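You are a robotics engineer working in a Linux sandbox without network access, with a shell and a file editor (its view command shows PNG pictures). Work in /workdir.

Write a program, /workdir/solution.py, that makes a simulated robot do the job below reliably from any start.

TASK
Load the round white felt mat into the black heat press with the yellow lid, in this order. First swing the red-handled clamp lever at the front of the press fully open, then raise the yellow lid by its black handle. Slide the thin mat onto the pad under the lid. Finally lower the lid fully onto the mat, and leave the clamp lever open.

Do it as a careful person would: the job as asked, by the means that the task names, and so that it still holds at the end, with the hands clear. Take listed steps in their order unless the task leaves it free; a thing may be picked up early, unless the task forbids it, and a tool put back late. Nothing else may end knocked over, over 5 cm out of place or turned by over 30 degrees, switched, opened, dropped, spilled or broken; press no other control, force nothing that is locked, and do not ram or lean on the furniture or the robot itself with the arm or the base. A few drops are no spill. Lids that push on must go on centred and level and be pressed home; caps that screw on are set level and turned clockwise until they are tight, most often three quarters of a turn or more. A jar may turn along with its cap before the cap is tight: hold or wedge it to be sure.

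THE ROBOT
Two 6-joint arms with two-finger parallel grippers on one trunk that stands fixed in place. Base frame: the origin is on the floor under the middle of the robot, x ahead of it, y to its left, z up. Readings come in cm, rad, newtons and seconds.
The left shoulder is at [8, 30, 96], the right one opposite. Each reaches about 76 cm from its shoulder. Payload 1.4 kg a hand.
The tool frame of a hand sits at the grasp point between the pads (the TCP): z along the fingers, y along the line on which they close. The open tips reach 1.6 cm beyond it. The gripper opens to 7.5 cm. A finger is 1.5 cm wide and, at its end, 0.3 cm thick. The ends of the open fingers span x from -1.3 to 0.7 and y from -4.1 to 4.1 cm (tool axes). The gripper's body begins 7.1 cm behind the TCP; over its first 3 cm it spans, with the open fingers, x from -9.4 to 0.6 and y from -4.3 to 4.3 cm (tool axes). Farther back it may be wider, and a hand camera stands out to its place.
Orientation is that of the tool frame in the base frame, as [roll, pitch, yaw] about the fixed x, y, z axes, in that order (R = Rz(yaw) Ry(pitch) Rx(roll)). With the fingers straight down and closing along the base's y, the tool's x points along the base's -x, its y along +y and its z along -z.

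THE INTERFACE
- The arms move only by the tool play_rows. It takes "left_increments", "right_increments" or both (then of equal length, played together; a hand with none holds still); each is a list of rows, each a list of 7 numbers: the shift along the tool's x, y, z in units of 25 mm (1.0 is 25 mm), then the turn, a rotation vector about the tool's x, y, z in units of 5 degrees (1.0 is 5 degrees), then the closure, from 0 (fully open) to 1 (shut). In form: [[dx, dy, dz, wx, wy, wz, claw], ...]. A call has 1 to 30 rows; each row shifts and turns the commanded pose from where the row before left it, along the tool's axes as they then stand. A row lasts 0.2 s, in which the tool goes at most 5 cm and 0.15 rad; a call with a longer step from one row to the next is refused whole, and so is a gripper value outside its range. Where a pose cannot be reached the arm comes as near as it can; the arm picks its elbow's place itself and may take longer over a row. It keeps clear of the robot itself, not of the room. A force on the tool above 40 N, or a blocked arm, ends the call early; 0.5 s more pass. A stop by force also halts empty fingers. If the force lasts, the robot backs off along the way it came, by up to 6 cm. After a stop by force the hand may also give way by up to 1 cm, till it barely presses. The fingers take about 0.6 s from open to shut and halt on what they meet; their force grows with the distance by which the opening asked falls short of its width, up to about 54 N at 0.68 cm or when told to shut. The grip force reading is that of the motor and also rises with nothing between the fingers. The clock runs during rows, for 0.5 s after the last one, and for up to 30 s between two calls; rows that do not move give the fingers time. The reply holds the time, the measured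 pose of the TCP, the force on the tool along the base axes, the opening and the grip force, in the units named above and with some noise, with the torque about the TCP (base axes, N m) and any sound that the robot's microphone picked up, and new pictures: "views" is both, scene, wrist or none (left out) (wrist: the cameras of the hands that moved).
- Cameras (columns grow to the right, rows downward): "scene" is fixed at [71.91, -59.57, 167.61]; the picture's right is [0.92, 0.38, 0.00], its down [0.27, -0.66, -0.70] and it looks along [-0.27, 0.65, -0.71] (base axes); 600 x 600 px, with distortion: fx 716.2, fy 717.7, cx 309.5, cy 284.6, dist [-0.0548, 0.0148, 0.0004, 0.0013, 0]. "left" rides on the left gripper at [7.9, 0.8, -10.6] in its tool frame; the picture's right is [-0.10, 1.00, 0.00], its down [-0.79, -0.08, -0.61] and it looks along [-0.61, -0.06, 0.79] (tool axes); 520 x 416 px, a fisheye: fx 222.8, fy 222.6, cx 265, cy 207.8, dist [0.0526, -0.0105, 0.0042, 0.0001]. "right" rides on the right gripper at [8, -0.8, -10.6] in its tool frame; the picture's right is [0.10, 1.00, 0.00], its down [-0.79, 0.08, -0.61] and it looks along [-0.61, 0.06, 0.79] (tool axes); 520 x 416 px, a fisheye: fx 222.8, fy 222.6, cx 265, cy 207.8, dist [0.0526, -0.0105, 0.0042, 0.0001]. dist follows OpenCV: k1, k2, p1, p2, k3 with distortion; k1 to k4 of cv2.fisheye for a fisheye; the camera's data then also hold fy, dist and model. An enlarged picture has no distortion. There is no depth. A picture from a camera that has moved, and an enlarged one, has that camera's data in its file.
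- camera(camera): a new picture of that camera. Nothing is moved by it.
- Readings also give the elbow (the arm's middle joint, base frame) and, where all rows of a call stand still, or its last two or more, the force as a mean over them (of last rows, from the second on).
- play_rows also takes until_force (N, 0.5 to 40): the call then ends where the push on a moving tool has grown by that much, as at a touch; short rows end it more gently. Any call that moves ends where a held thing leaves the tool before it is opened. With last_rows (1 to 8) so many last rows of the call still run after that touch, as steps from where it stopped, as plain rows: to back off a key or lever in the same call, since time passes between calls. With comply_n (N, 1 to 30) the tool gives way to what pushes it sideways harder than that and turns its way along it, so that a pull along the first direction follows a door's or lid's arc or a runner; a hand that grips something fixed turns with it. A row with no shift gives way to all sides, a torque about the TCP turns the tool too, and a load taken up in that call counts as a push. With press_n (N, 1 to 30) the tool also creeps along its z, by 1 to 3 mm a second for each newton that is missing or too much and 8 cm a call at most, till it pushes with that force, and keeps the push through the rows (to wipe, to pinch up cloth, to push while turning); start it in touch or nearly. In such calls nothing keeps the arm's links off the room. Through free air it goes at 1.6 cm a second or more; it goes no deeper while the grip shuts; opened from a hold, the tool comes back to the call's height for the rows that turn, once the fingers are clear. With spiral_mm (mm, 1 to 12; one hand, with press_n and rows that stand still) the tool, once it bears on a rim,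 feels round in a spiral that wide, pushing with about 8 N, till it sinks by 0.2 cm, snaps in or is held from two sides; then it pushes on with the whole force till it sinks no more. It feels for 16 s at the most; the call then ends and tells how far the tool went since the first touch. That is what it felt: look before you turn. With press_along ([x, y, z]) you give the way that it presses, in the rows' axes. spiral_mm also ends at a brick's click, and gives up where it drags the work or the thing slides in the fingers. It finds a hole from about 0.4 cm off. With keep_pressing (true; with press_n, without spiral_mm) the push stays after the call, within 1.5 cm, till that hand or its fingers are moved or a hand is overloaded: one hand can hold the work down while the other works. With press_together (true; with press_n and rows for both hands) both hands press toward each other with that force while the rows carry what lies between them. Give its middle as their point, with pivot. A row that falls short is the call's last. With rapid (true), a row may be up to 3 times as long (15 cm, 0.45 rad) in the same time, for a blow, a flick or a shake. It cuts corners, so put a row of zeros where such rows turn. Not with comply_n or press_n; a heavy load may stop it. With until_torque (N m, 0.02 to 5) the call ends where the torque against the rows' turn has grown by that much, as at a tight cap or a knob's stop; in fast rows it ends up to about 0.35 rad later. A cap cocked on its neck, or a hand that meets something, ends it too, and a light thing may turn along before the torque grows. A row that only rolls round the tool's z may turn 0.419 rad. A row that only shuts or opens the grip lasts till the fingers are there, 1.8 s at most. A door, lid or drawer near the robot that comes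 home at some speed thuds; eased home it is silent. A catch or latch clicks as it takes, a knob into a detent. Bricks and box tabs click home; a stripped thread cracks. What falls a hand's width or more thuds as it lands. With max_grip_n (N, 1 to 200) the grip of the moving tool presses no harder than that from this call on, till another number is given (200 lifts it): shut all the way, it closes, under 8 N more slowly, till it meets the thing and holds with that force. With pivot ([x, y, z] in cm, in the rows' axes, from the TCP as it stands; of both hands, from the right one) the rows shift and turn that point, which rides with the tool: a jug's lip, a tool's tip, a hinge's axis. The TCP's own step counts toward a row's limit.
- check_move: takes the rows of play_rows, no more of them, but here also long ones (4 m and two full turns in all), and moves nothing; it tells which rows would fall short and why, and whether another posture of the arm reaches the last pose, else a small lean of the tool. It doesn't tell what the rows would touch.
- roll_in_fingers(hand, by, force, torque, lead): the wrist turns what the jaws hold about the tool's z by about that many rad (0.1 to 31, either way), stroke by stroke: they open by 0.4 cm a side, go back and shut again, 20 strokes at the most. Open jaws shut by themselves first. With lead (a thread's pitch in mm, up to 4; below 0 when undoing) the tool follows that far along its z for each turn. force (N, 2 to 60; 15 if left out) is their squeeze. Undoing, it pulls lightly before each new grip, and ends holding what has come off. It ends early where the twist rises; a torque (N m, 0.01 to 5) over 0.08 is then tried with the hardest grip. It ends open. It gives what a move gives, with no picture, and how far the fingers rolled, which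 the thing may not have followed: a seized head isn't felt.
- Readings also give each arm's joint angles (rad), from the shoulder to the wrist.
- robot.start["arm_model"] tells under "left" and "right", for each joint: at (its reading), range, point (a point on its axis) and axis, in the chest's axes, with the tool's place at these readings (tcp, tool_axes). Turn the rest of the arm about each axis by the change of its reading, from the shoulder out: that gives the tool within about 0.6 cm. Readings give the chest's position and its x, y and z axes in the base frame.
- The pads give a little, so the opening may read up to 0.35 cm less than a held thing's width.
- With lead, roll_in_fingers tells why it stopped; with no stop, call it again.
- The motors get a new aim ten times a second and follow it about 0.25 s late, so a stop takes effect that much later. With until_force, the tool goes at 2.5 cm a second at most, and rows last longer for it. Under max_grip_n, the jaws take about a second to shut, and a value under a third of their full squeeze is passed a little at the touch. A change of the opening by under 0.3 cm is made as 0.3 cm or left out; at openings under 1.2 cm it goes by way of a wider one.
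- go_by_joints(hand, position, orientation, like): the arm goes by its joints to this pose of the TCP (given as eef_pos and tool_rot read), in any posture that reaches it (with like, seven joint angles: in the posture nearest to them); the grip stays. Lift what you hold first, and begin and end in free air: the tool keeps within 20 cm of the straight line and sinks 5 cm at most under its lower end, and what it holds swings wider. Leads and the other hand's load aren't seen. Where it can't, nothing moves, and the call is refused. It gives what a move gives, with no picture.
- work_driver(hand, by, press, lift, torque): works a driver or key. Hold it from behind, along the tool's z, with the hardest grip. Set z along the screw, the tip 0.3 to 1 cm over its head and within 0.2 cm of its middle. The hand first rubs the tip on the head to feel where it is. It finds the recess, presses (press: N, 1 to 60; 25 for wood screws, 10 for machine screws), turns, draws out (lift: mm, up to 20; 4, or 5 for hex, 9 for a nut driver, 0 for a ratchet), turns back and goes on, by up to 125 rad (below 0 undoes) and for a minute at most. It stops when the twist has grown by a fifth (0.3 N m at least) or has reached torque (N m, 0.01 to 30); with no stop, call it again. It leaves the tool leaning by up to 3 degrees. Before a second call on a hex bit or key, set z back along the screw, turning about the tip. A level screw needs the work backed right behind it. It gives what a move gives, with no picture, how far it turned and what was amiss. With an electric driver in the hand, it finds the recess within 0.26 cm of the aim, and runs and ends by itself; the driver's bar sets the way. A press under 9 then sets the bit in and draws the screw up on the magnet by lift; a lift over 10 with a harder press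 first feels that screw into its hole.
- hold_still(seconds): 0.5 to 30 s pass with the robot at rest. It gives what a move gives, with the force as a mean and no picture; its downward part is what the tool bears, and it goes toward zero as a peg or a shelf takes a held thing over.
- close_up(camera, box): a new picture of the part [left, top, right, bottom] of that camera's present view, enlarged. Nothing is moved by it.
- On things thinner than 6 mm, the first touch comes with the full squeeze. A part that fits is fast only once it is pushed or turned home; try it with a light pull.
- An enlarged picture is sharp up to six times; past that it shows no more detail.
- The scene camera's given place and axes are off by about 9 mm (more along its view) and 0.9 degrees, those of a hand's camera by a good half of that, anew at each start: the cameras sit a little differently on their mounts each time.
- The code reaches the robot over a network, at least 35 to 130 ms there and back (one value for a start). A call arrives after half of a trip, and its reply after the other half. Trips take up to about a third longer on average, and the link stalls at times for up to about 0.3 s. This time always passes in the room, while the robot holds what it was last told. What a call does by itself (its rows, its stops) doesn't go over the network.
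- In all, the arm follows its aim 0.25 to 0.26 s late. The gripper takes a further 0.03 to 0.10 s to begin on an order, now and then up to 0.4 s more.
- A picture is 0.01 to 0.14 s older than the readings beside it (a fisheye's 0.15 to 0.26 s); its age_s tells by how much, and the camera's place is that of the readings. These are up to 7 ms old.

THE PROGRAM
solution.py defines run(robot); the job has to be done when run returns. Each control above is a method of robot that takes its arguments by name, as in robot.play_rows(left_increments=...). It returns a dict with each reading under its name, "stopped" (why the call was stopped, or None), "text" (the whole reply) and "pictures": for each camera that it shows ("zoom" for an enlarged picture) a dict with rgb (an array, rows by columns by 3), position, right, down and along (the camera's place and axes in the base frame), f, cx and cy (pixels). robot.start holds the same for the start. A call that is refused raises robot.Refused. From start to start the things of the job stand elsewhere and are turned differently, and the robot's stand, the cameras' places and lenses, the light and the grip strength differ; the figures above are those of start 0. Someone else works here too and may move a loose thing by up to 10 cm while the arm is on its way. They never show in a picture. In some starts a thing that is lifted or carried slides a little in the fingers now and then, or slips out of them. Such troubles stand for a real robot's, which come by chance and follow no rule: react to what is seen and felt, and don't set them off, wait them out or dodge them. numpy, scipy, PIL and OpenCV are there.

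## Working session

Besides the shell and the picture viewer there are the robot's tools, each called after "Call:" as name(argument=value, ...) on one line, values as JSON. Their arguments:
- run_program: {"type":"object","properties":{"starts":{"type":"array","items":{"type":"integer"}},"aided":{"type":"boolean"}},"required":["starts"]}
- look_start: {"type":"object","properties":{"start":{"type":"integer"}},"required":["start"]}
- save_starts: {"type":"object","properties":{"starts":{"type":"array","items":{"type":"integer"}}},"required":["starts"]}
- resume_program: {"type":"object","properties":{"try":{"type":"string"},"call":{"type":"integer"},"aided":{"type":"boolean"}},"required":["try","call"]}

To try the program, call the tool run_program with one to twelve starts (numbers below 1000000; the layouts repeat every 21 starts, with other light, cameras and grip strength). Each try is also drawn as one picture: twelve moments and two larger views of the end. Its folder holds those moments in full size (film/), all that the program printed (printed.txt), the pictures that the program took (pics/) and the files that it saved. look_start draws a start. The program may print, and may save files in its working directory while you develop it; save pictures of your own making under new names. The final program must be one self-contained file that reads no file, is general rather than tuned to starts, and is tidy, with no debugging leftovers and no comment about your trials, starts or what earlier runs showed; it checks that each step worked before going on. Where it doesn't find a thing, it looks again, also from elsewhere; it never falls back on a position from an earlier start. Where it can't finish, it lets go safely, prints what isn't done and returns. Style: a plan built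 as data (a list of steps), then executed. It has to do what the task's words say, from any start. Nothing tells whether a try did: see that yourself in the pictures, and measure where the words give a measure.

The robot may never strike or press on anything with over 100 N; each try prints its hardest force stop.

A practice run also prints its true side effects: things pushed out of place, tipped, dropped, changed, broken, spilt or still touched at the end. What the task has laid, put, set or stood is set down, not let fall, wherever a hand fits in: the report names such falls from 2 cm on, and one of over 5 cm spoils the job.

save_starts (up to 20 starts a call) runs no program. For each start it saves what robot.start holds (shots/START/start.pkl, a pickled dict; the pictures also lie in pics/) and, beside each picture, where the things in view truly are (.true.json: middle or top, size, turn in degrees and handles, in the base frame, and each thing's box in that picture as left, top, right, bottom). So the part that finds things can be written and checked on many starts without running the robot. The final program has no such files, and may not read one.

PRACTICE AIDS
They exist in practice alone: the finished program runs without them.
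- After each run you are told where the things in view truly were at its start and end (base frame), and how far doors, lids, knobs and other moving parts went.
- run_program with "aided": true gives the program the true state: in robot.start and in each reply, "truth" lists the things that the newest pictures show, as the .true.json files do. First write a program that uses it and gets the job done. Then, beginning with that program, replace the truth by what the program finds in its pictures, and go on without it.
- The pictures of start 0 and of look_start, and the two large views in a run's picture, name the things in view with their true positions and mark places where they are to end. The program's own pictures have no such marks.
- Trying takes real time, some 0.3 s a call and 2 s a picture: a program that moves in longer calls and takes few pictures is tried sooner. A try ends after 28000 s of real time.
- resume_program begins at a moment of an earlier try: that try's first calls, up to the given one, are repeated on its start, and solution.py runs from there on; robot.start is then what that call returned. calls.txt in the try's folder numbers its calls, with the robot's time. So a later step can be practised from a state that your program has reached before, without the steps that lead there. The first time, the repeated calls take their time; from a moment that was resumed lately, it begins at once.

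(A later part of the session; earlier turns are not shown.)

```bash
cd /workdir; ls; ls runs | tail -8; wc -l src/*.py; cat build.sh; cat runs/029_start1/printed.txt | cut -c1-220 | head -400
```

```text
__pycache__
build.sh
dev
m.png
m0.png
m1.png
pics
runs
shots
solution.py
src
start0
summ.py
023_start9
024_start9
025_start9
026_start9
027_start9
028_start9
029_start0
029_start1
  171 src/p1.py
  258 src/p2.py
  218 src/p3.py
  148 src/p4.py
  405 src/p5.py
   60 src/p6.py
 1260 total
#!/bin/bash
# build.sh [extra dev files...]: no arguments builds the final program
cd /workdir; cat src/p[1-6].py "$@" > solution.py; python3 -m py_compile solution.py && wc -l solution.py
  check press_is_located False lid=0.0 lever=0.0 TRUE lever=-0.0 lid=-0.0 mat=[-10.9  23.5   0.1] tilt=0
find the press
  look c2 r [-49.8  13.4  21.2](-44,54) fit 0.89 0.86 0.00 lid -0.6 lever 0.0 org [71.  -4.3 80.1] tw [-0.7 -2.4  0.1]
  look c4 l [-7.8 56.1 21.3](-44,56) fit 0.86 0.89 0.71 lid -0.2 lever -0.1 org [71.4 -4.3 80.1] tw [-0.7  0.7  1.6]
  survey c5 fit 0.75 0.78 0.40 lid -0.0 lever 0.1 [  1.84 -22.     0.  ]
  -> c5 t=8.8 Fmax=4 lid=0.0 held=None
  look c6 r [-49.9  13.4  21.2](-44,54) fit 0.89 0.84 0.00 lid -0.5 lever 0.0 org [71.1 -4.2 80.1] tw [-0.7 -2.3  0. ]
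  check press_is_located True lid=0.0 lever=0.0 TRUE lever=-0.0 lid=-0.0 mat=[-10.9  23.5   0.1] tilt=0
  survey c7 fit 0.75 0.80 0.34 lid -0.0 lever 0.4 [  1.84 -22.     0.  ]
  look c8 r [-49.9  13.4  21.2](-44,54) fit 0.89 0.84 0.00 lid -0.7 lever 0.0 org [71.1 -4.2 80.1] tw [-0.7 -2.3  0. ]
  survey c10 fit 0.76 0.80 0.34 lid -0.0 lever 0.3 [  1.84 -22.     0.  ]
  look c11 r [-28.3   3.9  30. ](-11,45) fit 0.82 0.78 0.77 lid -0.3 lever -2.6 org [71.1 -4.2 80.1] tw [-0.7 -2.3  0. ]
  check lever_is_open False lid=0.0 lever=0.0 TRUE lever=-0.0 lid=-0.0 mat=[-10.9  23.5   0.1] tilt=0
open the clamp lever
  look c13 r [-20.3  -0.3  24.9](-3,41) fit 0.85 0.92 0.50 lid -0.2 lever -0.0 org [71.2 -3.7 79.7] tw [ 0.6 -1.8 -0.5]
  fingers c24 (0, 15) gap 1.96 at [-15.4   -0.24  19.19]
  fingers c27 (5.2,) gap 5.18 at [-24.59  -0.29  10.27]
  -> c28 t=41.4 Fmax=10 lid=0.0 held=None
  survey c29 fit 0.76 0.79 0.47 lid -0.0 lever 64.5 [  1.84 -22.     0.  ]
  check lever_is_open True lid=0.0 lever=64.5 TRUE lever=65.0 lid=-0.0 mat=[-10.9  23.5   0.1] tilt=0
  survey c30 fit 0.76 0.79 0.47 lid -0.0 lever 64.5 [  1.84 -22.     0.  ]
  check lid_is_up False lid=0.0 lever=64.5 TRUE lever=65.0 lid=-0.0 mat=[-10.9  23.5   0.1] tilt=0
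raise the lid
  stroke right (-68,-10) [ 0.   33.83]
  look c32 r [-9.6 11.5 13.3](-67,-10) fit 0.72 0.89 0.50 lid -0.1 lever 64.4 org [71.6 -4.2 79.8] tw [ 0.2 -2.2 -0.1]
  fingers c40 (0,) gap 2.15 at [-7.93  6.46 13.76]
   !! STOP call 41 stopped in row 26 (right hand): the force on the tool passed its limit at 40 N (the readings are from after the stop); the commanded pose is now the measured on
  fingers c43 (5.2,) gap 5.22 at [-5.17  6.61 23.34]
  -> c44 t=66.8 Fmax=10 lid=24.5 held=None
  survey c45 fit 0.88 0.91 0.47 lid 24.8 lever 64.6 [  1.84 -22.     0.  ]
  check lid_is_up False lid=24.8 lever=64.5 TRUE lever=65.0 lid=24.5 mat=[-10.9  23.5   0.1] tilt=0
raise the lid
  stroke right (-45,-15) [24.82 39.04]
  look c47 r [-7.8 10.4 23.7](-41,6) fit 0.87 0.88 0.00 lid 24.3 lever 64.5 org [71.5 -4.5 79.6] tw [ 0.1 -1.4 -0. ]
  fingers c57 (0,) gap 2.18 at [-4.79  6.64 23.19]
   !! STOP call 58 stopped in row 19 (right hand): the force on the tool passed its limit at 40 N (the readings are from after the stop); the commanded pose is now the measured on
  fingers c60 (5.2,) gap 5.18 at [-2.87  7.01 26.78]
  -> c61 t=88.9 Fmax=9 lid=33.7 held=None
  survey c62 fit 0.89 0.93 0.47 lid 33.6 lever 64.2 [  1.84 -22.     0.  ]
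  check lid_is_up False lid=33.6 lever=64.5 TRUE lever=65.0 lid=33.4 mat=[-10.9  23.5   0.1] tilt=0
raise the lid
  stroke left (-60,-15) [33.6 58. ]
  look c65 l [-4.9 10.6 25.4](-57,4) fit 0.71 0.72 0.00 lid 33.9 lever 64.5 org [70.4 -4.6 80.9] tw [-1.3  1.2  3. ]
  fingers c71 (0,) gap 2.15 at [-2.64  6.62 25.85]
   !! STOP call 72 stopped in row 30 (left hand): the arm was blocked; the commanded pose is now the measured one
  fingers c74 (5.2,) gap 5.22 at [ 2.5   6.81 30.1 ]
  -> c75 t=118.1 Fmax=14 lid=50.6 held=None
  survey c76 fit 0.79 0.77 0.47 lid 49.6 lever 64.1 [  1.84 -22.     0.  ]
  check lid_is_up False lid=49.6 lever=64.5 TRUE lever=65.0 lid=49.4 mat=[-10.9  23.5   0.1] tilt=0
raise the lid
  stroke left (-60,-15) [49.59 58.  ]
  look c78 l [-0.1 10.7 30.5](-55,13) fit 0.79 0.75 0.00 lid 49.6 lever 64.5 org [70.4 -4.5 81. ] tw [-1.5  1.1  3. ]
  fingers c86 (0,) gap 2.15 at [ 1.66  6.66 29.85]
  fingers c89 (5.2,) gap 5.18 at [ 3.8   7.27 30.63]
  -> c90 t=138.3 Fmax=30 lid=55.1 held=None
  survey c91 fit 0.76 0.72 0.44 lid 52.1 lever 64.4 [  1.84 -22.     0.  ]
  check lid_is_up False lid=52.1 lever=64.5 TRUE lever=65.0 lid=51.9 mat=[-10.9  23.5   0.1] tilt=0
raise the lid
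  stroke left (-60,-15) [52.08 58.  ]
  look c93 l [ 0.9 10.8 31.1](-56,14) fit 0.87 0.82 0.00 lid 52.0 lever 64.5 org [70.4 -4.4 81. ] tw [-1.7  1.3  2.6]
  fingers c103 (0,) gap 2.15 at [ 2.56  6.63 30.45]
   !! STOP call 104 stopped in row 20 (left hand): the arm was blocked; the commanded pose is now the measured one
  fingers c106 (5.2,) gap 5.18 at [ 3.34  6.88 30.62]
  -> c107 t=159.2 Fmax=16 lid=53.2 held=None
  survey c108 fit 0.77 0.72 0.44 lid 52.3 lever 64.4 [  1.84 -22.     0.  ]
  check lid_is_up False lid=52.3 lever=64.5 TRUE lever=65.0 lid=52.1 mat=[-10.9  23.5   0.1] tilt=0
raise the lid
  stroke left (-60,-15) [52.32 58.  ]
  look c110 l [ 1.  11.  31.3](-56,14) fit 0.82 0.78 0.00 lid 52.2 lever 64.5 org [70.4 -4.4 81. ] tw [-1.8  1.1  2.6]
  fingers c119 (0,) gap 2.15 at [ 2.6   6.67 30.53]
   !! STOP call 120 stopped in row 20 (left hand): the arm was blocked; the commanded pose is now the measured one
  fingers c122 (5.2,) gap 5.14 at [ 3.53  7.   30.61]
  -> c123 t=179.1 Fmax=12 lid=53.6 held=None
  survey c124 fit 0.79 0.74 0.44 lid 52.2 lever 64.3 [  1.84 -22.     0.  ]
  check lid_is_up False lid=52.2 lever=64.5 TRUE lever=65.0 lid=52.6 mat=[-10.9  23.5   0.1] tilt=0
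raise the lid
  stroke left (-60,-15) [52.18 58.  ]
  look c126 l [ 0.7 10.7 31.2](-56,14) fit 0.88 0.83 0.00 lid 52.3 lever 64.5 org [70.4 -4.3 81.1] tw [-1.6  1.   3.1]
  fingers c133 (0,) gap 2.15 at [ 2.58  6.57 30.46]
   !! STOP call 134 stopped in row 20 (left hand): the arm was blocked; the commanded pose is now the measured one
  fingers c136 (5.2,) gap 5.18 at [ 3.48  6.9  30.78]
  -> c137 t=197.5 Fmax=14 lid=53.8 held=None
  survey c138 fit 0.81 0.78 0.50 lid 53.0 lever 64.0 [  1.84 -22.     0.  ]
  check lid_is_up True lid=53.0 lever=64.5 TRUE lever=65.0 lid=53.4 mat=[-10.9  23.5   0.1] tilt=0
  look c139 l [ 2.  11.3 31.8](-60,18) fit 0.83 0.80 0.00 lid 53.0 lever 64.5 org [70.4 -4.3 81.1] tw [-1.7  0.7  2.6]
  survey c140 fit 0.81 0.77 0.44 lid 53.0 lever 64.5 [  1.84 -22.     0.  ]
  mat [-10.63  23.46   0.3 ] TRUE lever=65.0 lid=53.4 mat=[-10.9  23.5   0.1] tilt=0
draw the mat to the table's edge
  look c142 l [-13.5  22.9  10.6](0,67) fit 0.87 0.65 0.00 lid 53.0 lever 64.5 org [70.7 -4.7 80.3] tw [-1.8 -0.9  2.3]
  look c147 l [-13.4  23.5   8.6](0,68) fit 0.87 0.55 0.00 lid 53.0 lever 64.5 org [70.9 -4.6 80.2] tw [-2.  -0.7  2.6]
  near [-10.9   23.58   0.3 ] TRUE lever=65.0 lid=53.4 mat=[-10.9  23.5   0.1] tilt=0
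  near [-11.03  23.56   0.3 ] TRUE lever=65.0 lid=53.4 mat=[-10.9  23.5   0.1] tilt=0
  wiped to [-18.3  23.    1.6] for [-18.1  24.    0.3]
  -> c164 t=230.6 Fmax=12 lid=53.0 held=None
  look c165 l [-19.6  23.8   8. ](7,68) fit 0.89 0.53 0.00 lid 52.9 lever 64.5 org [70.8 -4.7 80.2] tw [-2.2 -1.4  2.4]
  mat [-17.56  23.24   0.3 ] TRUE lever=65.0 lid=53.4 mat=[-17.4  23.1   0.1] tilt=0
take the mat
  look c168 r [-26.1  26.4  10.5](-51,39) fit 0.92 0.98 0.00 lid 53.1 lever 64.5 org [71.5 -4.3 79.6] tw [ 0.5 -0.4  0.6]
  look c172 r [-25.4  28.   10.3](-50,40) fit 0.92 0.98 0.00 lid 52.9 lever 64.5 org [71.5 -4.4 79.7] tw [ 0.6 -0.4  0.7]
  near [-17.59  23.19   0.3 ] TRUE lever=65.0 lid=53.4 mat=[-17.4  23.1   0.1] tilt=0
  near [-17.61  23.07   0.3 ] TRUE lever=65.0 lid=53.4 mat=[-17.4  23.1   0.1] tilt=0
  fingers c185 (0, 12) gap 3.0 at [-23.83  25.94   0.7 ]
  fingers c187 (0,) gap 0.22 at [-17.43  26.21  12.07]
  -> c187 t=264.3 Fmax=8 lid=53.0 held=[-2.  0.  8.]
lay the mat on the pad
  look c192 r [-16.9  25.   12.3](-30,11) fit 0.88 0.99 0.00 lid 53.1 lever 64.5 org [71.4 -4.2 79.6] tw [ 1.4 -0.3 -0.2]
  survey c193 fit 0.79 0.74 0.44 lid 53.4 lever 64.5 [  1.84 -22.     0.  ]
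  look c196 r [-10.7  18.1  12.2](-50,13) fit 0.85 0.94 0.00 lid 53.2 lever 64.5 org [71.6 -4.4 79.6] tw [ 0.8 -0.8  0.3]
  fingers c201 (2.2,) gap 2.26 at [-6.82 12.78 10.84]
  -> c203 t=284.2 Fmax=9 lid=53.0 held=None
  look c204 r [-9.2 16.6 12.8](-63,12) fit 0.86 0.93 0.00 lid 53.1 lever 64.5 org [71.3 -4.2 79.8] tw [ 0.4 -0.4  0.6]
  mat [-1.83  7.27  7.5 ] TRUE lever=65.0 lid=53.3 mat=[-1.8  7.2  7.3] tilt=0
slide the mat to the middle of the pad
  nudge right (-50,36) [-1.5 18.   6.6] [-1.7 11.3  6.6] outside
  look c206 r [-4.7 22.  12.4](-49,35) fit 0.78 0.75 0.70 lid 53.3 lever 64.3 org [71.5 -4.7 80.2] tw [-0.4 -0.9 -0.1]
  look c212 r [-4.6 21.6 14.1](-50,36) fit 0.76 0.77 0.73 lid 53.4 lever 64.5 org [71.4 -4.7 80.1] tw [-0.4 -1.2  0.2]
  near [-1.86  7.55  7.5 ] TRUE lever=65.0 lid=53.3 mat=[-1.8  7.2  7.3] tilt=0
  -> c229 t=312.3 Fmax=15 lid=53.0 held=None
  look c230 r [-4.9 15.8 12.9](-49,36) fit 0.82 0.82 0.40 lid 53.1 lever 64.4 org [71.3 -4.5 79.9] tw [-0.1 -1.   0.4]
  mat [-2.12  2.47  7.5 ] TRUE lever=65.0 lid=53.0 mat=[-2.   2.2  7.3] tilt=0
slide the mat to the middle of the pad
  nudge right (-60,36) [-8.6  9.7  7.2] [-6.   6.8  7.2] pad
  look c232 r [-10.6  13.8  14.2](-58,35) fit 0.79 0.63 0.74 lid 53.1 lever 64.6 org [71.5 -4.8 79.8] tw [-0.6 -0.9  0.1]
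  near [-2.16  2.42  7.5 ] TRUE lever=65.0 lid=53.0 mat=[-2.   2.2  7.3] tilt=0
  wiped to [-5.6  5.8  8.7] for [-6.   6.8  7.2]
  -> c244 t=329.1 Fmax=11 lid=53.0 held=None
  look c245 r [-9.1 11.1 14.3](-59,35) fit 0.66 0.73 0.43 lid 52.9 lever 64.6 org [71.3 -4.5 79.9] tw [-0.3 -0.8  0.5]
  mat [ 0.61 -0.56  7.5 ] TRUE lever=65.0 lid=52.9 mat=[ 0.7 -0.6  7.3] tilt=0
slide the mat to the middle of the pad
trouble: no hand can get at the mat's rim
  fingers c247 (5.2,) gap 5.22 at [-8.8  10.57 14.56]
  check centre_mat False lid=53.0 lever=64.5 TRUE lever=65.0 lid=52.9 mat=[ 0.7 -0.6  7.3] tilt=0
  look c249 r [-8.8 10.7 13.8](-57,34) fit 0.75 0.75 0.43 lid 53.0 lever 64.6 org [71.4 -4.6 79.9] tw [-0.4 -0.9  0.4]
  mat [ 0.62 -0.51  7.5 ] TRUE lever=65.0 lid=52.9 mat=[ 0.7 -0.6  7.3] tilt=0
slide the mat to the middle of the pad
trouble: no hand can get at the mat's rim
  check centre_mat False lid=53.0 lever=64.5 TRUE lever=65.0 lid=52.9 mat=[ 0.7 -0.6  7.3] tilt=0
  look c252 r [-8.6 10.2 13.6](-56,32) fit 0.78 0.62 0.71 lid 53.1 lever 64.4 org [71.4 -4.5 79.8] tw [-0.1 -1.1  0.4]
  mat [ 0.6  -0.53  7.5 ] TRUE lever=65.0 lid=52.9 mat=[ 0.7 -0.6  7.3] tilt=0
  survey c253 fit 0.78 0.72 0.44 lid 52.6 lever 64.4 [  1.84 -22.     0.  ]
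  check lid_is_down False lid=52.6 lever=64.5 TRUE lever=65.0 lid=52.9 mat=[ 0.7 -0.6  7.3] tilt=0
lower the lid
  stroke left (-68,0) [52.63  0.  ]
  look c256 l [ 1.1 10.5 31.1](-75,19) fit 0.81 0.78 0.00 lid 52.7 lever 64.5 org [70.5 -4.1 80.9] tw [-2.1  0.8  1.7]
  fingers c264 (0,) gap 2.07 at [ 1.87  5.94 30.15]
   !! STOP call 266 stopped in row 11 (left hand): the arm was blocked; the commanded pose is now the measured one
  fingers c268 (5.2,) gap 5.14 at [-8.19  5.91 13.39]
  -> c269 t=367.8 Fmax=14 lid=0.1 held=None
  survey c270 fit 0.75 0.77 0.41 lid 0.3 lever 64.2 [  1.84 -22.     0.  ]
  check lid_is_down True lid=0.3 lever=64.5 TRUE lever=65.0 lid=0.2 mat=[ 0.7 -0.6  7.4] tilt=0
  check arms_are_folded False lid=0.3 lever=64.5 TRUE lever=65.0 lid=0.2 mat=[ 0.7 -0.6  7.4] tilt=0
take the hands away
  -> c271 t=374.9 Fmax=2 lid=0.3 held=None
  check arms_are_folded True lid=0.3 lever=64.5 TRUE lever=65.0 lid=0.2 mat=[ 0.7 -0.6  7.4] tilt=0
done: the mat lies on the pad, the lid is down and the clamp lever is open
```

```bash
cd /workdir; cat src/p1.py src/p2.py
```

```text
"""Load the round felt mat into the heat press.

The job is the list PLAN at the end of this file; every step acts and is then checked.

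Lengths are in cm, angles in degrees unless said otherwise.  All planning is done in the press
frame: its origin lies on the table under the middle of the pad, x points to the back of the
press, y to the left of someone who faces it, z up.  A pose is a pair (position, rotation matrix).
"""
import contextlib
import copy
import itertools
from collections import Counter, namedtuple

import cv2
import numpy as np
from scipy.ndimage import gaussian_filter1d, map_coordinates
from scipy.spatial.transform import Rotation

X, Y, Z = np.eye(3)


class Trouble(Exception):
    """A step cannot go on as it was meant to."""


# ---------------------------------------------------------------- geometry

def length(v):
    return np.linalg.norm(v, axis=-1)


def unit(v):
    return np.asarray(v, float) / (length(v)[..., None] + 1e-12)


def rotation(vector):
    return Rotation.from_rotvec(vector).as_matrix()


def rotation_vector(matrix):
    return Rotation.from_matrix(matrix).as_rotvec()


def about(axis, degrees):
    return rotation(np.multiply.outer(np.radians(degrees), axis))


def orthonormal(matrix):
    u, _, v = np.linalg.svd(matrix)
    return u @ v


def heading(azimuth, pitch, roll):
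    """Tool rotation with the fingers along an azimuth and pitched down; at no roll the camera is below."""
    return about(Z, azimuth) @ about(Y, 90 + pitch) @ about(Z, roll)


def swung(pose, pivot, degrees):
    """The pose carried round an axis along y through the pivot."""
    turn = about(Y, degrees)
    return pivot + turn @ (pose[0] - pivot), turn @ pose[1]


def shifted(pose, shift):
    return pose[0] + shift, pose[1]


def backed(pose, distance):
    return shifted(pose, -distance * pose[1][:, 2])


def placing(point, turn, place):
    """The pose with this rotation that puts a point of the tool frame at a place."""
    return place - turn @ point, turn


def glide(start, goal, count, point=np.zeros(3)):
    """Poses from one to the other, with a point of the tool frame going straight."""
    first, last = (pose[0] + pose[1] @ point for pose in (start, goal))
    spin = rotation_vector(goal[1] @ start[1].T)
    return [placing(point, rotation(spin * part) @ start[1], first + (last - first) * part)
            for part in np.linspace(0, 1, count + 1)[1:]]


def grid(*axes):
    return np.array(list(itertools.product(*axes)), float)


def circle(radius, count):
    angles = np.linspace(0, 2 * np.pi, count, endpoint=False)
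    return radius * np.column_stack([np.cos(angles), np.sin(angles), np.zeros(count)])


class Box:
    """A box with rounded edges, turned about an axis along y."""

    def __init__(self, name, low, high, radius=0.0, colour=None, group=None, pivot=(0, 0, 0), turn=0.0):
        low, high = np.array(low, float), np.array(high, float)
        self.name, self.radius, self.colour, self.group = name, radius, colour, group
        self.centre, self.axes = swung(((low + high) / 2, np.eye(3)), np.array(pivot, float), turn)
        self.half = np.maximum((high - low) / 2 - radius, 0)

    def distance(self, points):
        over = np.abs((points - self.centre) @ self.axes) - self.half
        return length(np.maximum(over, 0)) + np.minimum(over.max(-1), 0) - self.radius

    def depth(self, eye, rays):
        """How far each ray goes till it meets the box."""
        start, way = (eye - self.centre) @ self.axes, rays @ self.axes + 1e-9
        walls = np.sign(way) * (self.half + self.radius)
        near, far = ((-walls - start) / way).max(1), ((walls - start) / way).min(1)
        depth = np.where((near < far) & (near > 0), near, np.inf)
        hit = np.flatnonzero(np.isfinite(depth))
        if self.radius > 0.2:
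            along = near[hit, None] + (far - near)[hit, None] * np.linspace(0, 1, 24) ** 2
            inside = self.distance(eye + along[..., None] * rays[hit, None]) < 0.01
            depth[hit] = np.where(inside, along, np.inf).min(1)
        return depth

    def rims(self, eye):
        """Points that may lie on the outline as seen from the eye, with tangents and outward normals."""
        points, tangents = [], []
        for axis in np.flatnonzero(self.half > 0.1):
            half = np.roll(self.half, -axis)
            count = max(1, int(2 * half[0]))
            along = ((2 * np.arange(count) + 1) / count - 1) * half[0]
            points.append(np.roll(grid(along, {-half[1], half[1]}, {-half[2], half[2]}), axis, axis=1))
            tangents.append(np.tile(self.axes[:, axis], (len(points[-1]), 1)))
        points, tangents = np.vstack(points * 2) @ self.axes.T + self.centre, np.vstack(tangents * 2)
        normals = unit(np.cross(points - eye, tangents)) * np.repeat([1, -1], len(points) // 2)[:, None]
        return points + self.radius * normals, tangents, normals


# ---------------------------------------------------------------- the press and the mat

HINGE = np.array([14.0, 0.0, 12.0])
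LEVER_PIVOT = np.array([-12.8, 0.0, 7.0])
LEVER_LEAN = 11.6                               # of the shut lever, from upright
LEVER_TRAVEL = 65.0
LID_TRAVEL = 65.0
PAD_TOP, PAD_HALF = 7.2, 10.5
BASE_TOP, BASE_HALF = 6.0, 12.5
HANDLE_X, HANDLE_HALF = -8.0, 7.0               # the two uprights of the lid's handle
MAT_RADIUS, MAT_THICKNESS = 8.7, 0.3


def press_parts(lid, lever):
    on_lid = dict(group="lid", pivot=HINGE, turn=lid)
    on_lever = dict(group="lever", pivot=LEVER_PIVOT, turn=-LEVER_LEAN - lever)
    return [
        Box("base", [-14, -BASE_HALF, 0.2], [20, BASE_HALF, BASE_TOP], 0.5, "dark"),
        Box("controls", [-16.3, -10.5, 2], [-13, -3, 5]),
        Box("hinge", [14.5, -5.95, 5], [19.5, 5.95, 15.8], 0.3, "dark"),
        Box("pad", [-PAD_HALF, -PAD_HALF, BASE_TOP], [PAD_HALF, PAD_HALF, PAD_TOP], 0.1, "red"),
        Box("plate", [-10.5, -10.5, 7.5], [10.5, 10.5, 8.3], 0.1, "dark", **on_lid),
        Box("lid", [-10.93, -10.93, 8.22], [10.93, 10.93, 11.2], 0.95, "yellow", **on_lid),
        Box("label", [-4.25, -4, 11.2], [-0.75, 4, 11.25], 0.0, "pale", **on_lid),
        Box("beam", [1.6, -2.4, 10.5], [14.7, 2.4, 12.65], 0.15, "dark", **on_lid),
        Box("tongue", [-14.7, -1.3, 8.6], [-10, 1.3, 10.8], 0.1, **on_lid),
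        Box("handle", [-8.98, -7.98, 16.22], [-7.02, 7.98, 18.18], 0.98, "dark", **on_lid),
        Box("handle", [-8.95, 6.05, 10], [-7.05, 7.95, 18.15], 0.95, "dark", **on_lid),
        Box("handle", [-8.95, -7.95, 10], [-7.05, -6.05, 18.15], 0.95, "dark", **on_lid),
        Box("bail", LEVER_PIVOT + [-0.5, -2.2, 0], LEVER_PIVOT + [0.5, 2.2, 5], 0.3, **on_lever),
        Box("lever", LEVER_PIVOT + [-0.5, -0.5, 0], LEVER_PIVOT + [0.5, 0.5, 9], 0.5, **on_lever),
        Box("lever", LEVER_PIVOT + [-0.95, -0.95, 8.2], LEVER_PIVOT + [0.95, 0.95, 14.15], 0.75, "red", **on_lever),
    ]


def lever_point(lever, radius):
    return swung((LEVER_PIVOT + radius * Z, np.eye(3)), LEVER_PIVOT, -LEVER_LEAN - lever)[0]


# ---------------------------------------------------------------- seeing

FIELDS = ("yellow", "red", "dark", "pale")

# Outline points with their tangents, the normals along which a colour field falls, and that field.
Edges = namedtuple("Edges", "points tangents normals field")


class View:
    """A picture with its camera; `fields` tells how yellow, red, dark and pale each pixel is."""

    def __init__(self, picture):
        self.eye = np.array(picture["position"], float)
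        self.axes = orthonormal(np.column_stack([picture[key] for key in ("right", "down", "along")]))
        self.focal = np.array([picture["f"], picture.get("fy", picture["f"])])
        self.middle = np.array([picture["cx"], picture["cy"]])
        self.fisheye = picture.get("model") == "fisheye"
        self.lens = np.append(picture.get("dist", []), np.zeros(5))[:5]
        red, green, blue = cv2.GaussianBlur(picture["rgb"].astype(np.float32), (0, 0), 0.7).transpose(2, 0, 1)
        level = np.maximum(np.maximum(red, green), blue) + 40
        self.fields = np.array([(np.minimum(red, 1.2 * green) - blue) / level, (red - 1.25 * green) / level,
                                np.log(300 / level) / 2, 2 * blue / (level - 10)])
        self.clear = np.zeros(level.shape, np.uint8)
        self.clear[4:-4, 4:-4] = 1
        if self.fisheye:
            rows, columns = np.indices(level.shape)
            self.clear[np.hypot(rows - rows.mean(), columns - columns.mean()) > 0.47 * level.shape[1]] = 0

    def hide(self, points):
        """Leave out the part of the picture that a body with these corners covers."""
        outline = cv2.convexHull(self.project(points).round().astype(np.int32))
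        cv2.fillConvexPoly(self.clear, outline, 0)
        cv2.polylines(self.clear, [outline], True, 0, 5)

    def placed(self, eye, axes):
        view = copy.copy(self)
        view.eye, view.axes = eye, axes
        return view

    def within(self, origin, axes):
        """The same view, told in the frame that has this origin and these axes."""
        return self.placed((self.eye - origin) @ axes, axes.T @ self.axes)

    def distort(self, xy):
        square = (xy ** 2).sum(-1, keepdims=True)
        if self.fisheye:
            return xy * np.polyval(np.append(self.lens[3::-1], 1), square)
        k1, k2, p1, p2, k3 = self.lens
        return xy * (np.polyval([k3, k2, k1, 1], square) + 2 * (xy @ [p2, p1])[..., None]) + square * [p2, p1]

    def project(self, points):
        local = (points - self.eye) @ self.axes
        if self.fisheye:
            xy = unit(local[..., :2]) * np.arctan2(length(local[..., :2]), local[..., 2])[..., None]
        else:
            xy = np.clip(local[..., :2] / np.maximum(local[..., 2:], 1e-3), -1.5, 1.5)
        return self.distort(xy) * self.focal + self.middle

    def ray(self, pixel):
        xy = goal = (pixel - self.middle) / self.focal
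        for _ in range(6):
            xy = xy + goal - self.distort(xy)
        return self.axes @ np.append(xy, length(xy) / np.tan(length(xy) + 1e-9) if self.fisheye else 1)

    def shows(self, pixels):
        return map_coordinates(self.clear, [pixels[..., 1], pixels[..., 0]], order=0) > 0

    def sample(self, field, pixels):
        where = np.broadcast_arrays(field, pixels[..., 1], pixels[..., 0])
        return map_coordinates(self.fields, where, order=1, mode="nearest")

    def contrast(self, edges, points, spread):
        """How well the edges show when put at these points; several sets of points may be given at once."""
        step = edges.normals * spread / self.focal[0] * length(points - self.eye)[..., None]
        inner, outer = self.project(points - step), self.project(points + step)
        fall = self.sample(edges.field, inner) - self.sample(edges.field, outer)
        return (np.clip(fall, -0.1, 0.2) * (self.shows(inner) & self.shows(outer))).mean(-1) / 0.2

    def search(self, field, pixels, across, reach):
        """Where along each normal the field falls, in pixels, and how much that is to be trusted."""
        steps = np.arange(-reach - 3, reach + 3.1, 0.5)
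        line = pixels[:, None] + steps[:, None] * across[:, None]
        beside = across[:, None, ::-1] * [1.2, -1.2]
        profile = sum(self.sample(field[:, None], line + side * beside) for side in (-1, 0, 1)) / 3
        fall, steps = -8 * gaussian_filter1d(profile, 2, axis=1, order=1)[:, 5:-5], steps[6:-6]
        before, here, after = fall[:, :-2], fall[:, 1:-1], fall[:, 2:]
        score = (np.minimum(here, 0.3) + 0.1 * here) * (1 - 0.4 * (steps / reach) ** 2)
        score[(here < before) | (here < after)] = 0
        best = np.arange(len(pixels)), score.argmax(1)
        fine = (before[best] - after[best]) / (2 * (before[best] - 2 * here[best] + after[best]) - 1e-9)
        return steps[best[1]] + 0.5 * np.clip(fine, -0.5, 0.5), np.clip((score[best] - 0.04) / 0.1, 0, 1)

    def align(self, edges, move, spread, reaches, values=None):
        """Fit the values for which move(values, points) lays the edges on the picture.

        `spread` tells how far from zero each value is likely to be.  Returns the values, a mask of
        the points that were matched and one of those that lie in the picture.
        """
        spread = np.array(spread, float)
        values = np.zeros(len(spread)) if values is None else values
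        for reach in reaches:
            pixels = self.project(move(values, edges.points))
            along, out = (self.project(move(values, edges.points + 0.05 * way)) - pixels
                          for way in (edges.tangents, edges.normals))
            across = unit(along[:, ::-1] * [-1, 1])
            across *= np.sign((across * out).sum(1))[:, None]
            offset, trust = self.search(edges.field, pixels, across, reach)
            shown = self.shows(pixels)
            slopes = np.column_stack([((self.project(move(values + step, edges.points)) - pixels) * across).sum(1)
                                      for step in 1e-3 * np.diag(spread)]) / (1e-3 * spread)
            change = np.zeros(len(spread))
            for scale in np.maximum(reach / np.array([1, 2, 4, 6, 6]), 0.6):
                weight = shown * trust / (1 + ((offset - slopes @ change) / scale) ** 2) ** 2 / 2
                change = np.linalg.solve(slopes.T @ (slopes * weight[:, None]) + np.diag(spread ** -2),
                                         slopes.T @ (weight * offset) - values / spread ** 2)
            values = values + change
        return values, shown & (trust > 0.3) & (np.abs(offset - slopes @ change) < 1.3), shown


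def press_edges(eye, lid, lever):
    """The outlines of the press that show from the eye, and the moving group that each belongs to."""
    parts = press_parts(lid, lever)
    rims = {index: part.rims(eye) for index, part in enumerate(parts) if part.colour}
    points, tangents, normals = (np.vstack(arrays) for arrays in zip(*rims.values()))
    owner = np.concatenate([np.full(len(rim[0]), index) for index, rim in rims.items()])
    step = 0.012 * length(points - eye)[:, None] ** 0.8 * normals
    inner, outer = (np.argmin([part.depth(eye, unit(side - eye)) for part in parts] + [np.full(len(side), 1e9)], 0)
                    for side in (points - step, points + step))
    colours = np.array([part.colour or "metal" for part in parts] + ["room"])
    field, sign = np.zeros(len(points), int), np.zeros(len(points))
    seen = (inner == owner) & (colours[inner] != colours[outer])
    for colour in ("dark", "red", "yellow"):
        for side, way in ((inner, 1), (outer, -1)):
            chosen = seen & (colours[side] == colour) & ((colour != "dark") | (colours[outer] != "metal"))
            field[chosen], sign[chosen] = FIELDS.index(colour), way
    keep = sign != 0
    groups = np.array([part.group for part in parts])[owner[keep]]
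    return Edges(points[keep], tangents[keep], (normals * sign[:, None])[keep], field[keep]), groups


# A view placed in the press frame, the angles that it shows and the share of each group's outline that fits.
Sighting = namedtuple("Sighting", "view lid lever fit lid_fit lever_fit")


def fit_press(view, lid, lever, swing=0.0, play=0.1, doubt=2.0):
    """Correct a view, given roughly in the press frame, and the angles of the lid and the lever.

    The camera may be turned by as much as `swing` and off its place by about `doubt`; the angles
    may be off by about `play`.
    """
    rough, values = view, np.zeros(8)

    def move(values, points):
        points = points.copy()
        for group, pivot, angle in (("lid", HINGE, values[6]), ("lever", LEVER_PIVOT, -values[7])):
            points[groups == group] = (points[groups == group] - pivot) @ about(Y, angle).T + pivot
        return (points - rough.eye - values[:3]) @ rotation(values[3:6]) + rough.eye

    if swing:
        edges, _ = press_edges(view.eye, lid, lever)
        tilts = np.radians(np.arange(-swing, swing + 0.1, 1.5))
        turns = grid(tilts, tilts, [0]) @ view.axes.T
        values[3:6] = turns[view.contrast(edges, (edges.points - view.eye) @ rotation(turns) + view.eye, 5).argmax()]
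    for reaches in ((12, 8), (5, 3, 2)):
        edges, groups = press_edges(view.eye, lid, lever)
        values, matched, shown = rough.align(edges, move, [doubt] * 3 + [doubt / 20] * 3 + [play] * 2, reaches, values)
        view = rough.placed(rough.eye + values[:3], rotation(values[3:6]) @ rough.axes)
        lid, lever, values[6:] = lid + values[6], lever + values[7], 0
    shares = [matched[chosen].sum() / max(shown[chosen].sum(), least) for chosen, least in
              ((shown, 120), (groups == "lid", 40), (groups == "lever", 10))]
    return Sighting(view, lid, lever, *shares)


def find_press(view):
    """The origin and axes of the shut press in the view's own frame, or None."""
    yellow, red, dark, pale = view.fields
    masks = {"yellow": np.clip((yellow - 0.22) / 0.12, 0, 1), "red": np.clip((red - 0.2) / 0.12, 0, 1),
             "dark": np.clip((dark - 0.2) / 0.15, 0, 1) * (yellow < 0.15) * (red < 0.05),
             "pale": np.clip((pale - 1.2) / 0.15, 0, 1) * (dark < 0.3)}
    label, grip = np.array([-2.5, 0, 11.3]), lever_point(0, 11.2)
    patches = [("yellow", grid([-5.5, 0.5, 4, 8], [-8.5, -5.5, 5.5, 8.5], [11.3]), 2.0),
               ("pale", label + grid([-1, 1], [-3, 0, 3], [0]), 1.0),
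               ("red", np.array([lever_point(0, radius) for radius in (9.5, 11.2, 13)]), 1.0),
               ("dark", grid([HANDLE_X], [-6, -3, 0, 3, 6], [17.2]), 0.7),
               ("dark", np.vstack([grid([4, 8, 12], [0], [12.7]), grid([17], [-4, 0, 4], [15.8])]), 1.0)]
    amid_yellow = cv2.morphologyEx(masks["yellow"], cv2.MORPH_CLOSE, np.ones((35, 35)))
    headings = about(Z, np.arange(0, 360, 5))
    guesses = []
    for mask, anchor in ((masks["red"], grip), (masks["pale"] * amid_yellow, label)):
        _, _, stats, centres = cv2.connectedComponentsWithStats((mask > 0.6).astype(np.uint8))
        for centre in centres[(stats[:, 4] > 40) & (stats[:, 4] < 4000)]:
            ray = view.ray(centre)
            for height in np.arange(55.0, 111.0, 2.5) if ray[2] < -0.1 else ():
                origins = view.eye + ray * (height + anchor[2] - view.eye[2]) / ray[2] - headings @ anchor
                score = 0
                for colour, points, weight in patches:
                    pixels = view.project(origins[:, None] + points @ headings.transpose(0, 2, 1))
                    score = score + weight * map_coordinates(masks[colour], pixels.T[::-1], order=1).mean(0)
                guesses.append((score.max(), origins[score.argmax()], headings[score.argmax()]))
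    best, found = 0.45, None
    for score, origin, axes in sorted(guesses, key=lambda guess: -guess[0])[:8]:
        seen = fit_press(view.within(origin, axes), 0, 0)
        axes = view.axes @ seen.view.axes.T
        if score > 3.3 and axes[2, 2] > 0.99 and seen.fit > best:
            upright = about(Z, np.degrees(np.arctan2(axes[1, 0] - axes[0, 1], axes[0, 0] + axes[1, 1])))
            best, found = seen.fit, (view.eye - axes @ seen.view.eye, upright)
    return found


def find_mat(view, height, xs, ys):
    """The middle of the mat, if it lies flat at this height near one of the given places; else None."""
    rim = circle(1, 72)
    edges = Edges(MAT_RADIUS * rim, np.cross(Z, rim), rim, np.full(len(rim), FIELDS.index("pale")))
    places = grid(xs, ys, [height + MAT_THICKNESS / 2])
    scores = view.contrast(edges, edges.points + places[:, None], 1.2 * view.focal[0] / length(view.eye - places.mean(0)))
    place = places[scores.argmax()]
    shift, matched, _ = view.align(edges, lambda values, points: points + place + np.append(values, 0),
                                   [2, 2], (10, 6, 3))
    place = place + np.append(shift, 0)
    if matched.mean() > 0.35 and view.contrast(edges, edges.points + place, 3) > 0.2:
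        return place + MAT_THICKNESS / 2 * Z
    return None


def find_table_edge(view):
    """The table's edge before the press: how clearly it shows, its x where y is 0 and its slope dx/dy."""
    ys = np.arange(-20.0, 42.0)
    edges = Edges(None, None, np.tile(X, (len(ys), 1)), np.full(len(ys), FIELDS.index("dark")))
    lines = grid(np.arange(-40, -15.5, 0.1), np.arange(-0.2, 0.201, 0.005))
    points = (lines[:, :1] + lines[:, 1:] * ys)[..., None] * X + ys[:, None] * Y
    scores = view.contrast(edges, points, 1.5) + view.contrast(edges, points, 0.5)
    return (scores.max(), *lines[scores.argmax()])


# The outer and the inner outline of a finger as its camera sees them; y counts from the finger's inner face.
FINGER_OUTLINES = (([[0.65, 0.16, 1.68], [0.77, 0.63, -1.47], [1.0, 2.0, -5.44], [1.11, 1.92, -6.98]], 1),
                   ([[0.2, 0.0, 1.53], [-0.84, 0.0, 1.23], [-4.74, 0.0, -4.64]], -1))
HAND_OUTLINE = np.vstack([grid([-0.3, -3], [-4.3, 4.3], [-7.1, -8.1]), grid([-1.5], [-2, 2], [-13, -18])])


def fit_mount(view, gap):
    """Correct a hand camera's view, given in its tool frame, by the open fingers; also the share that fits."""
    rows = []
    for side, (corners, outward) in itertools.product((-1, 1), FINGER_OUTLINES):
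        corners = (np.array(corners) + gap / 2 * Y) * [1, side, 1]
        for a, b in zip(corners, corners[1:]):
            count = int(length(b - a) / 0.3) + 2
            rows += [(a + (b - a) * (i + 0.5) / count, unit(b - a), side * outward * Y) for i in range(count)]
    edges = Edges(*np.array(rows).transpose(1, 0, 2), np.full(len(rows), FIELDS.index("dark")))
    shifts = grid(*[np.arange(-1.5, 1.51, 0.15)] * 3)
    shift = shifts[view.contrast(edges, edges.points + shifts[:, None], 2.5).argmax()]
    values, matched, _ = view.align(
        edges, lambda values, points: (points - view.eye) @ rotation(values[3:]).T + view.eye + values[:3],
        [0.5] * 3 + [0.004] * 3, (5, 3, 2), np.append(shift, [0, 0, 0]))
    turn = rotation(values[3:])
    return view.within(view.eye - turn @ view.eye + values[:3], turn), matched.mean()
```

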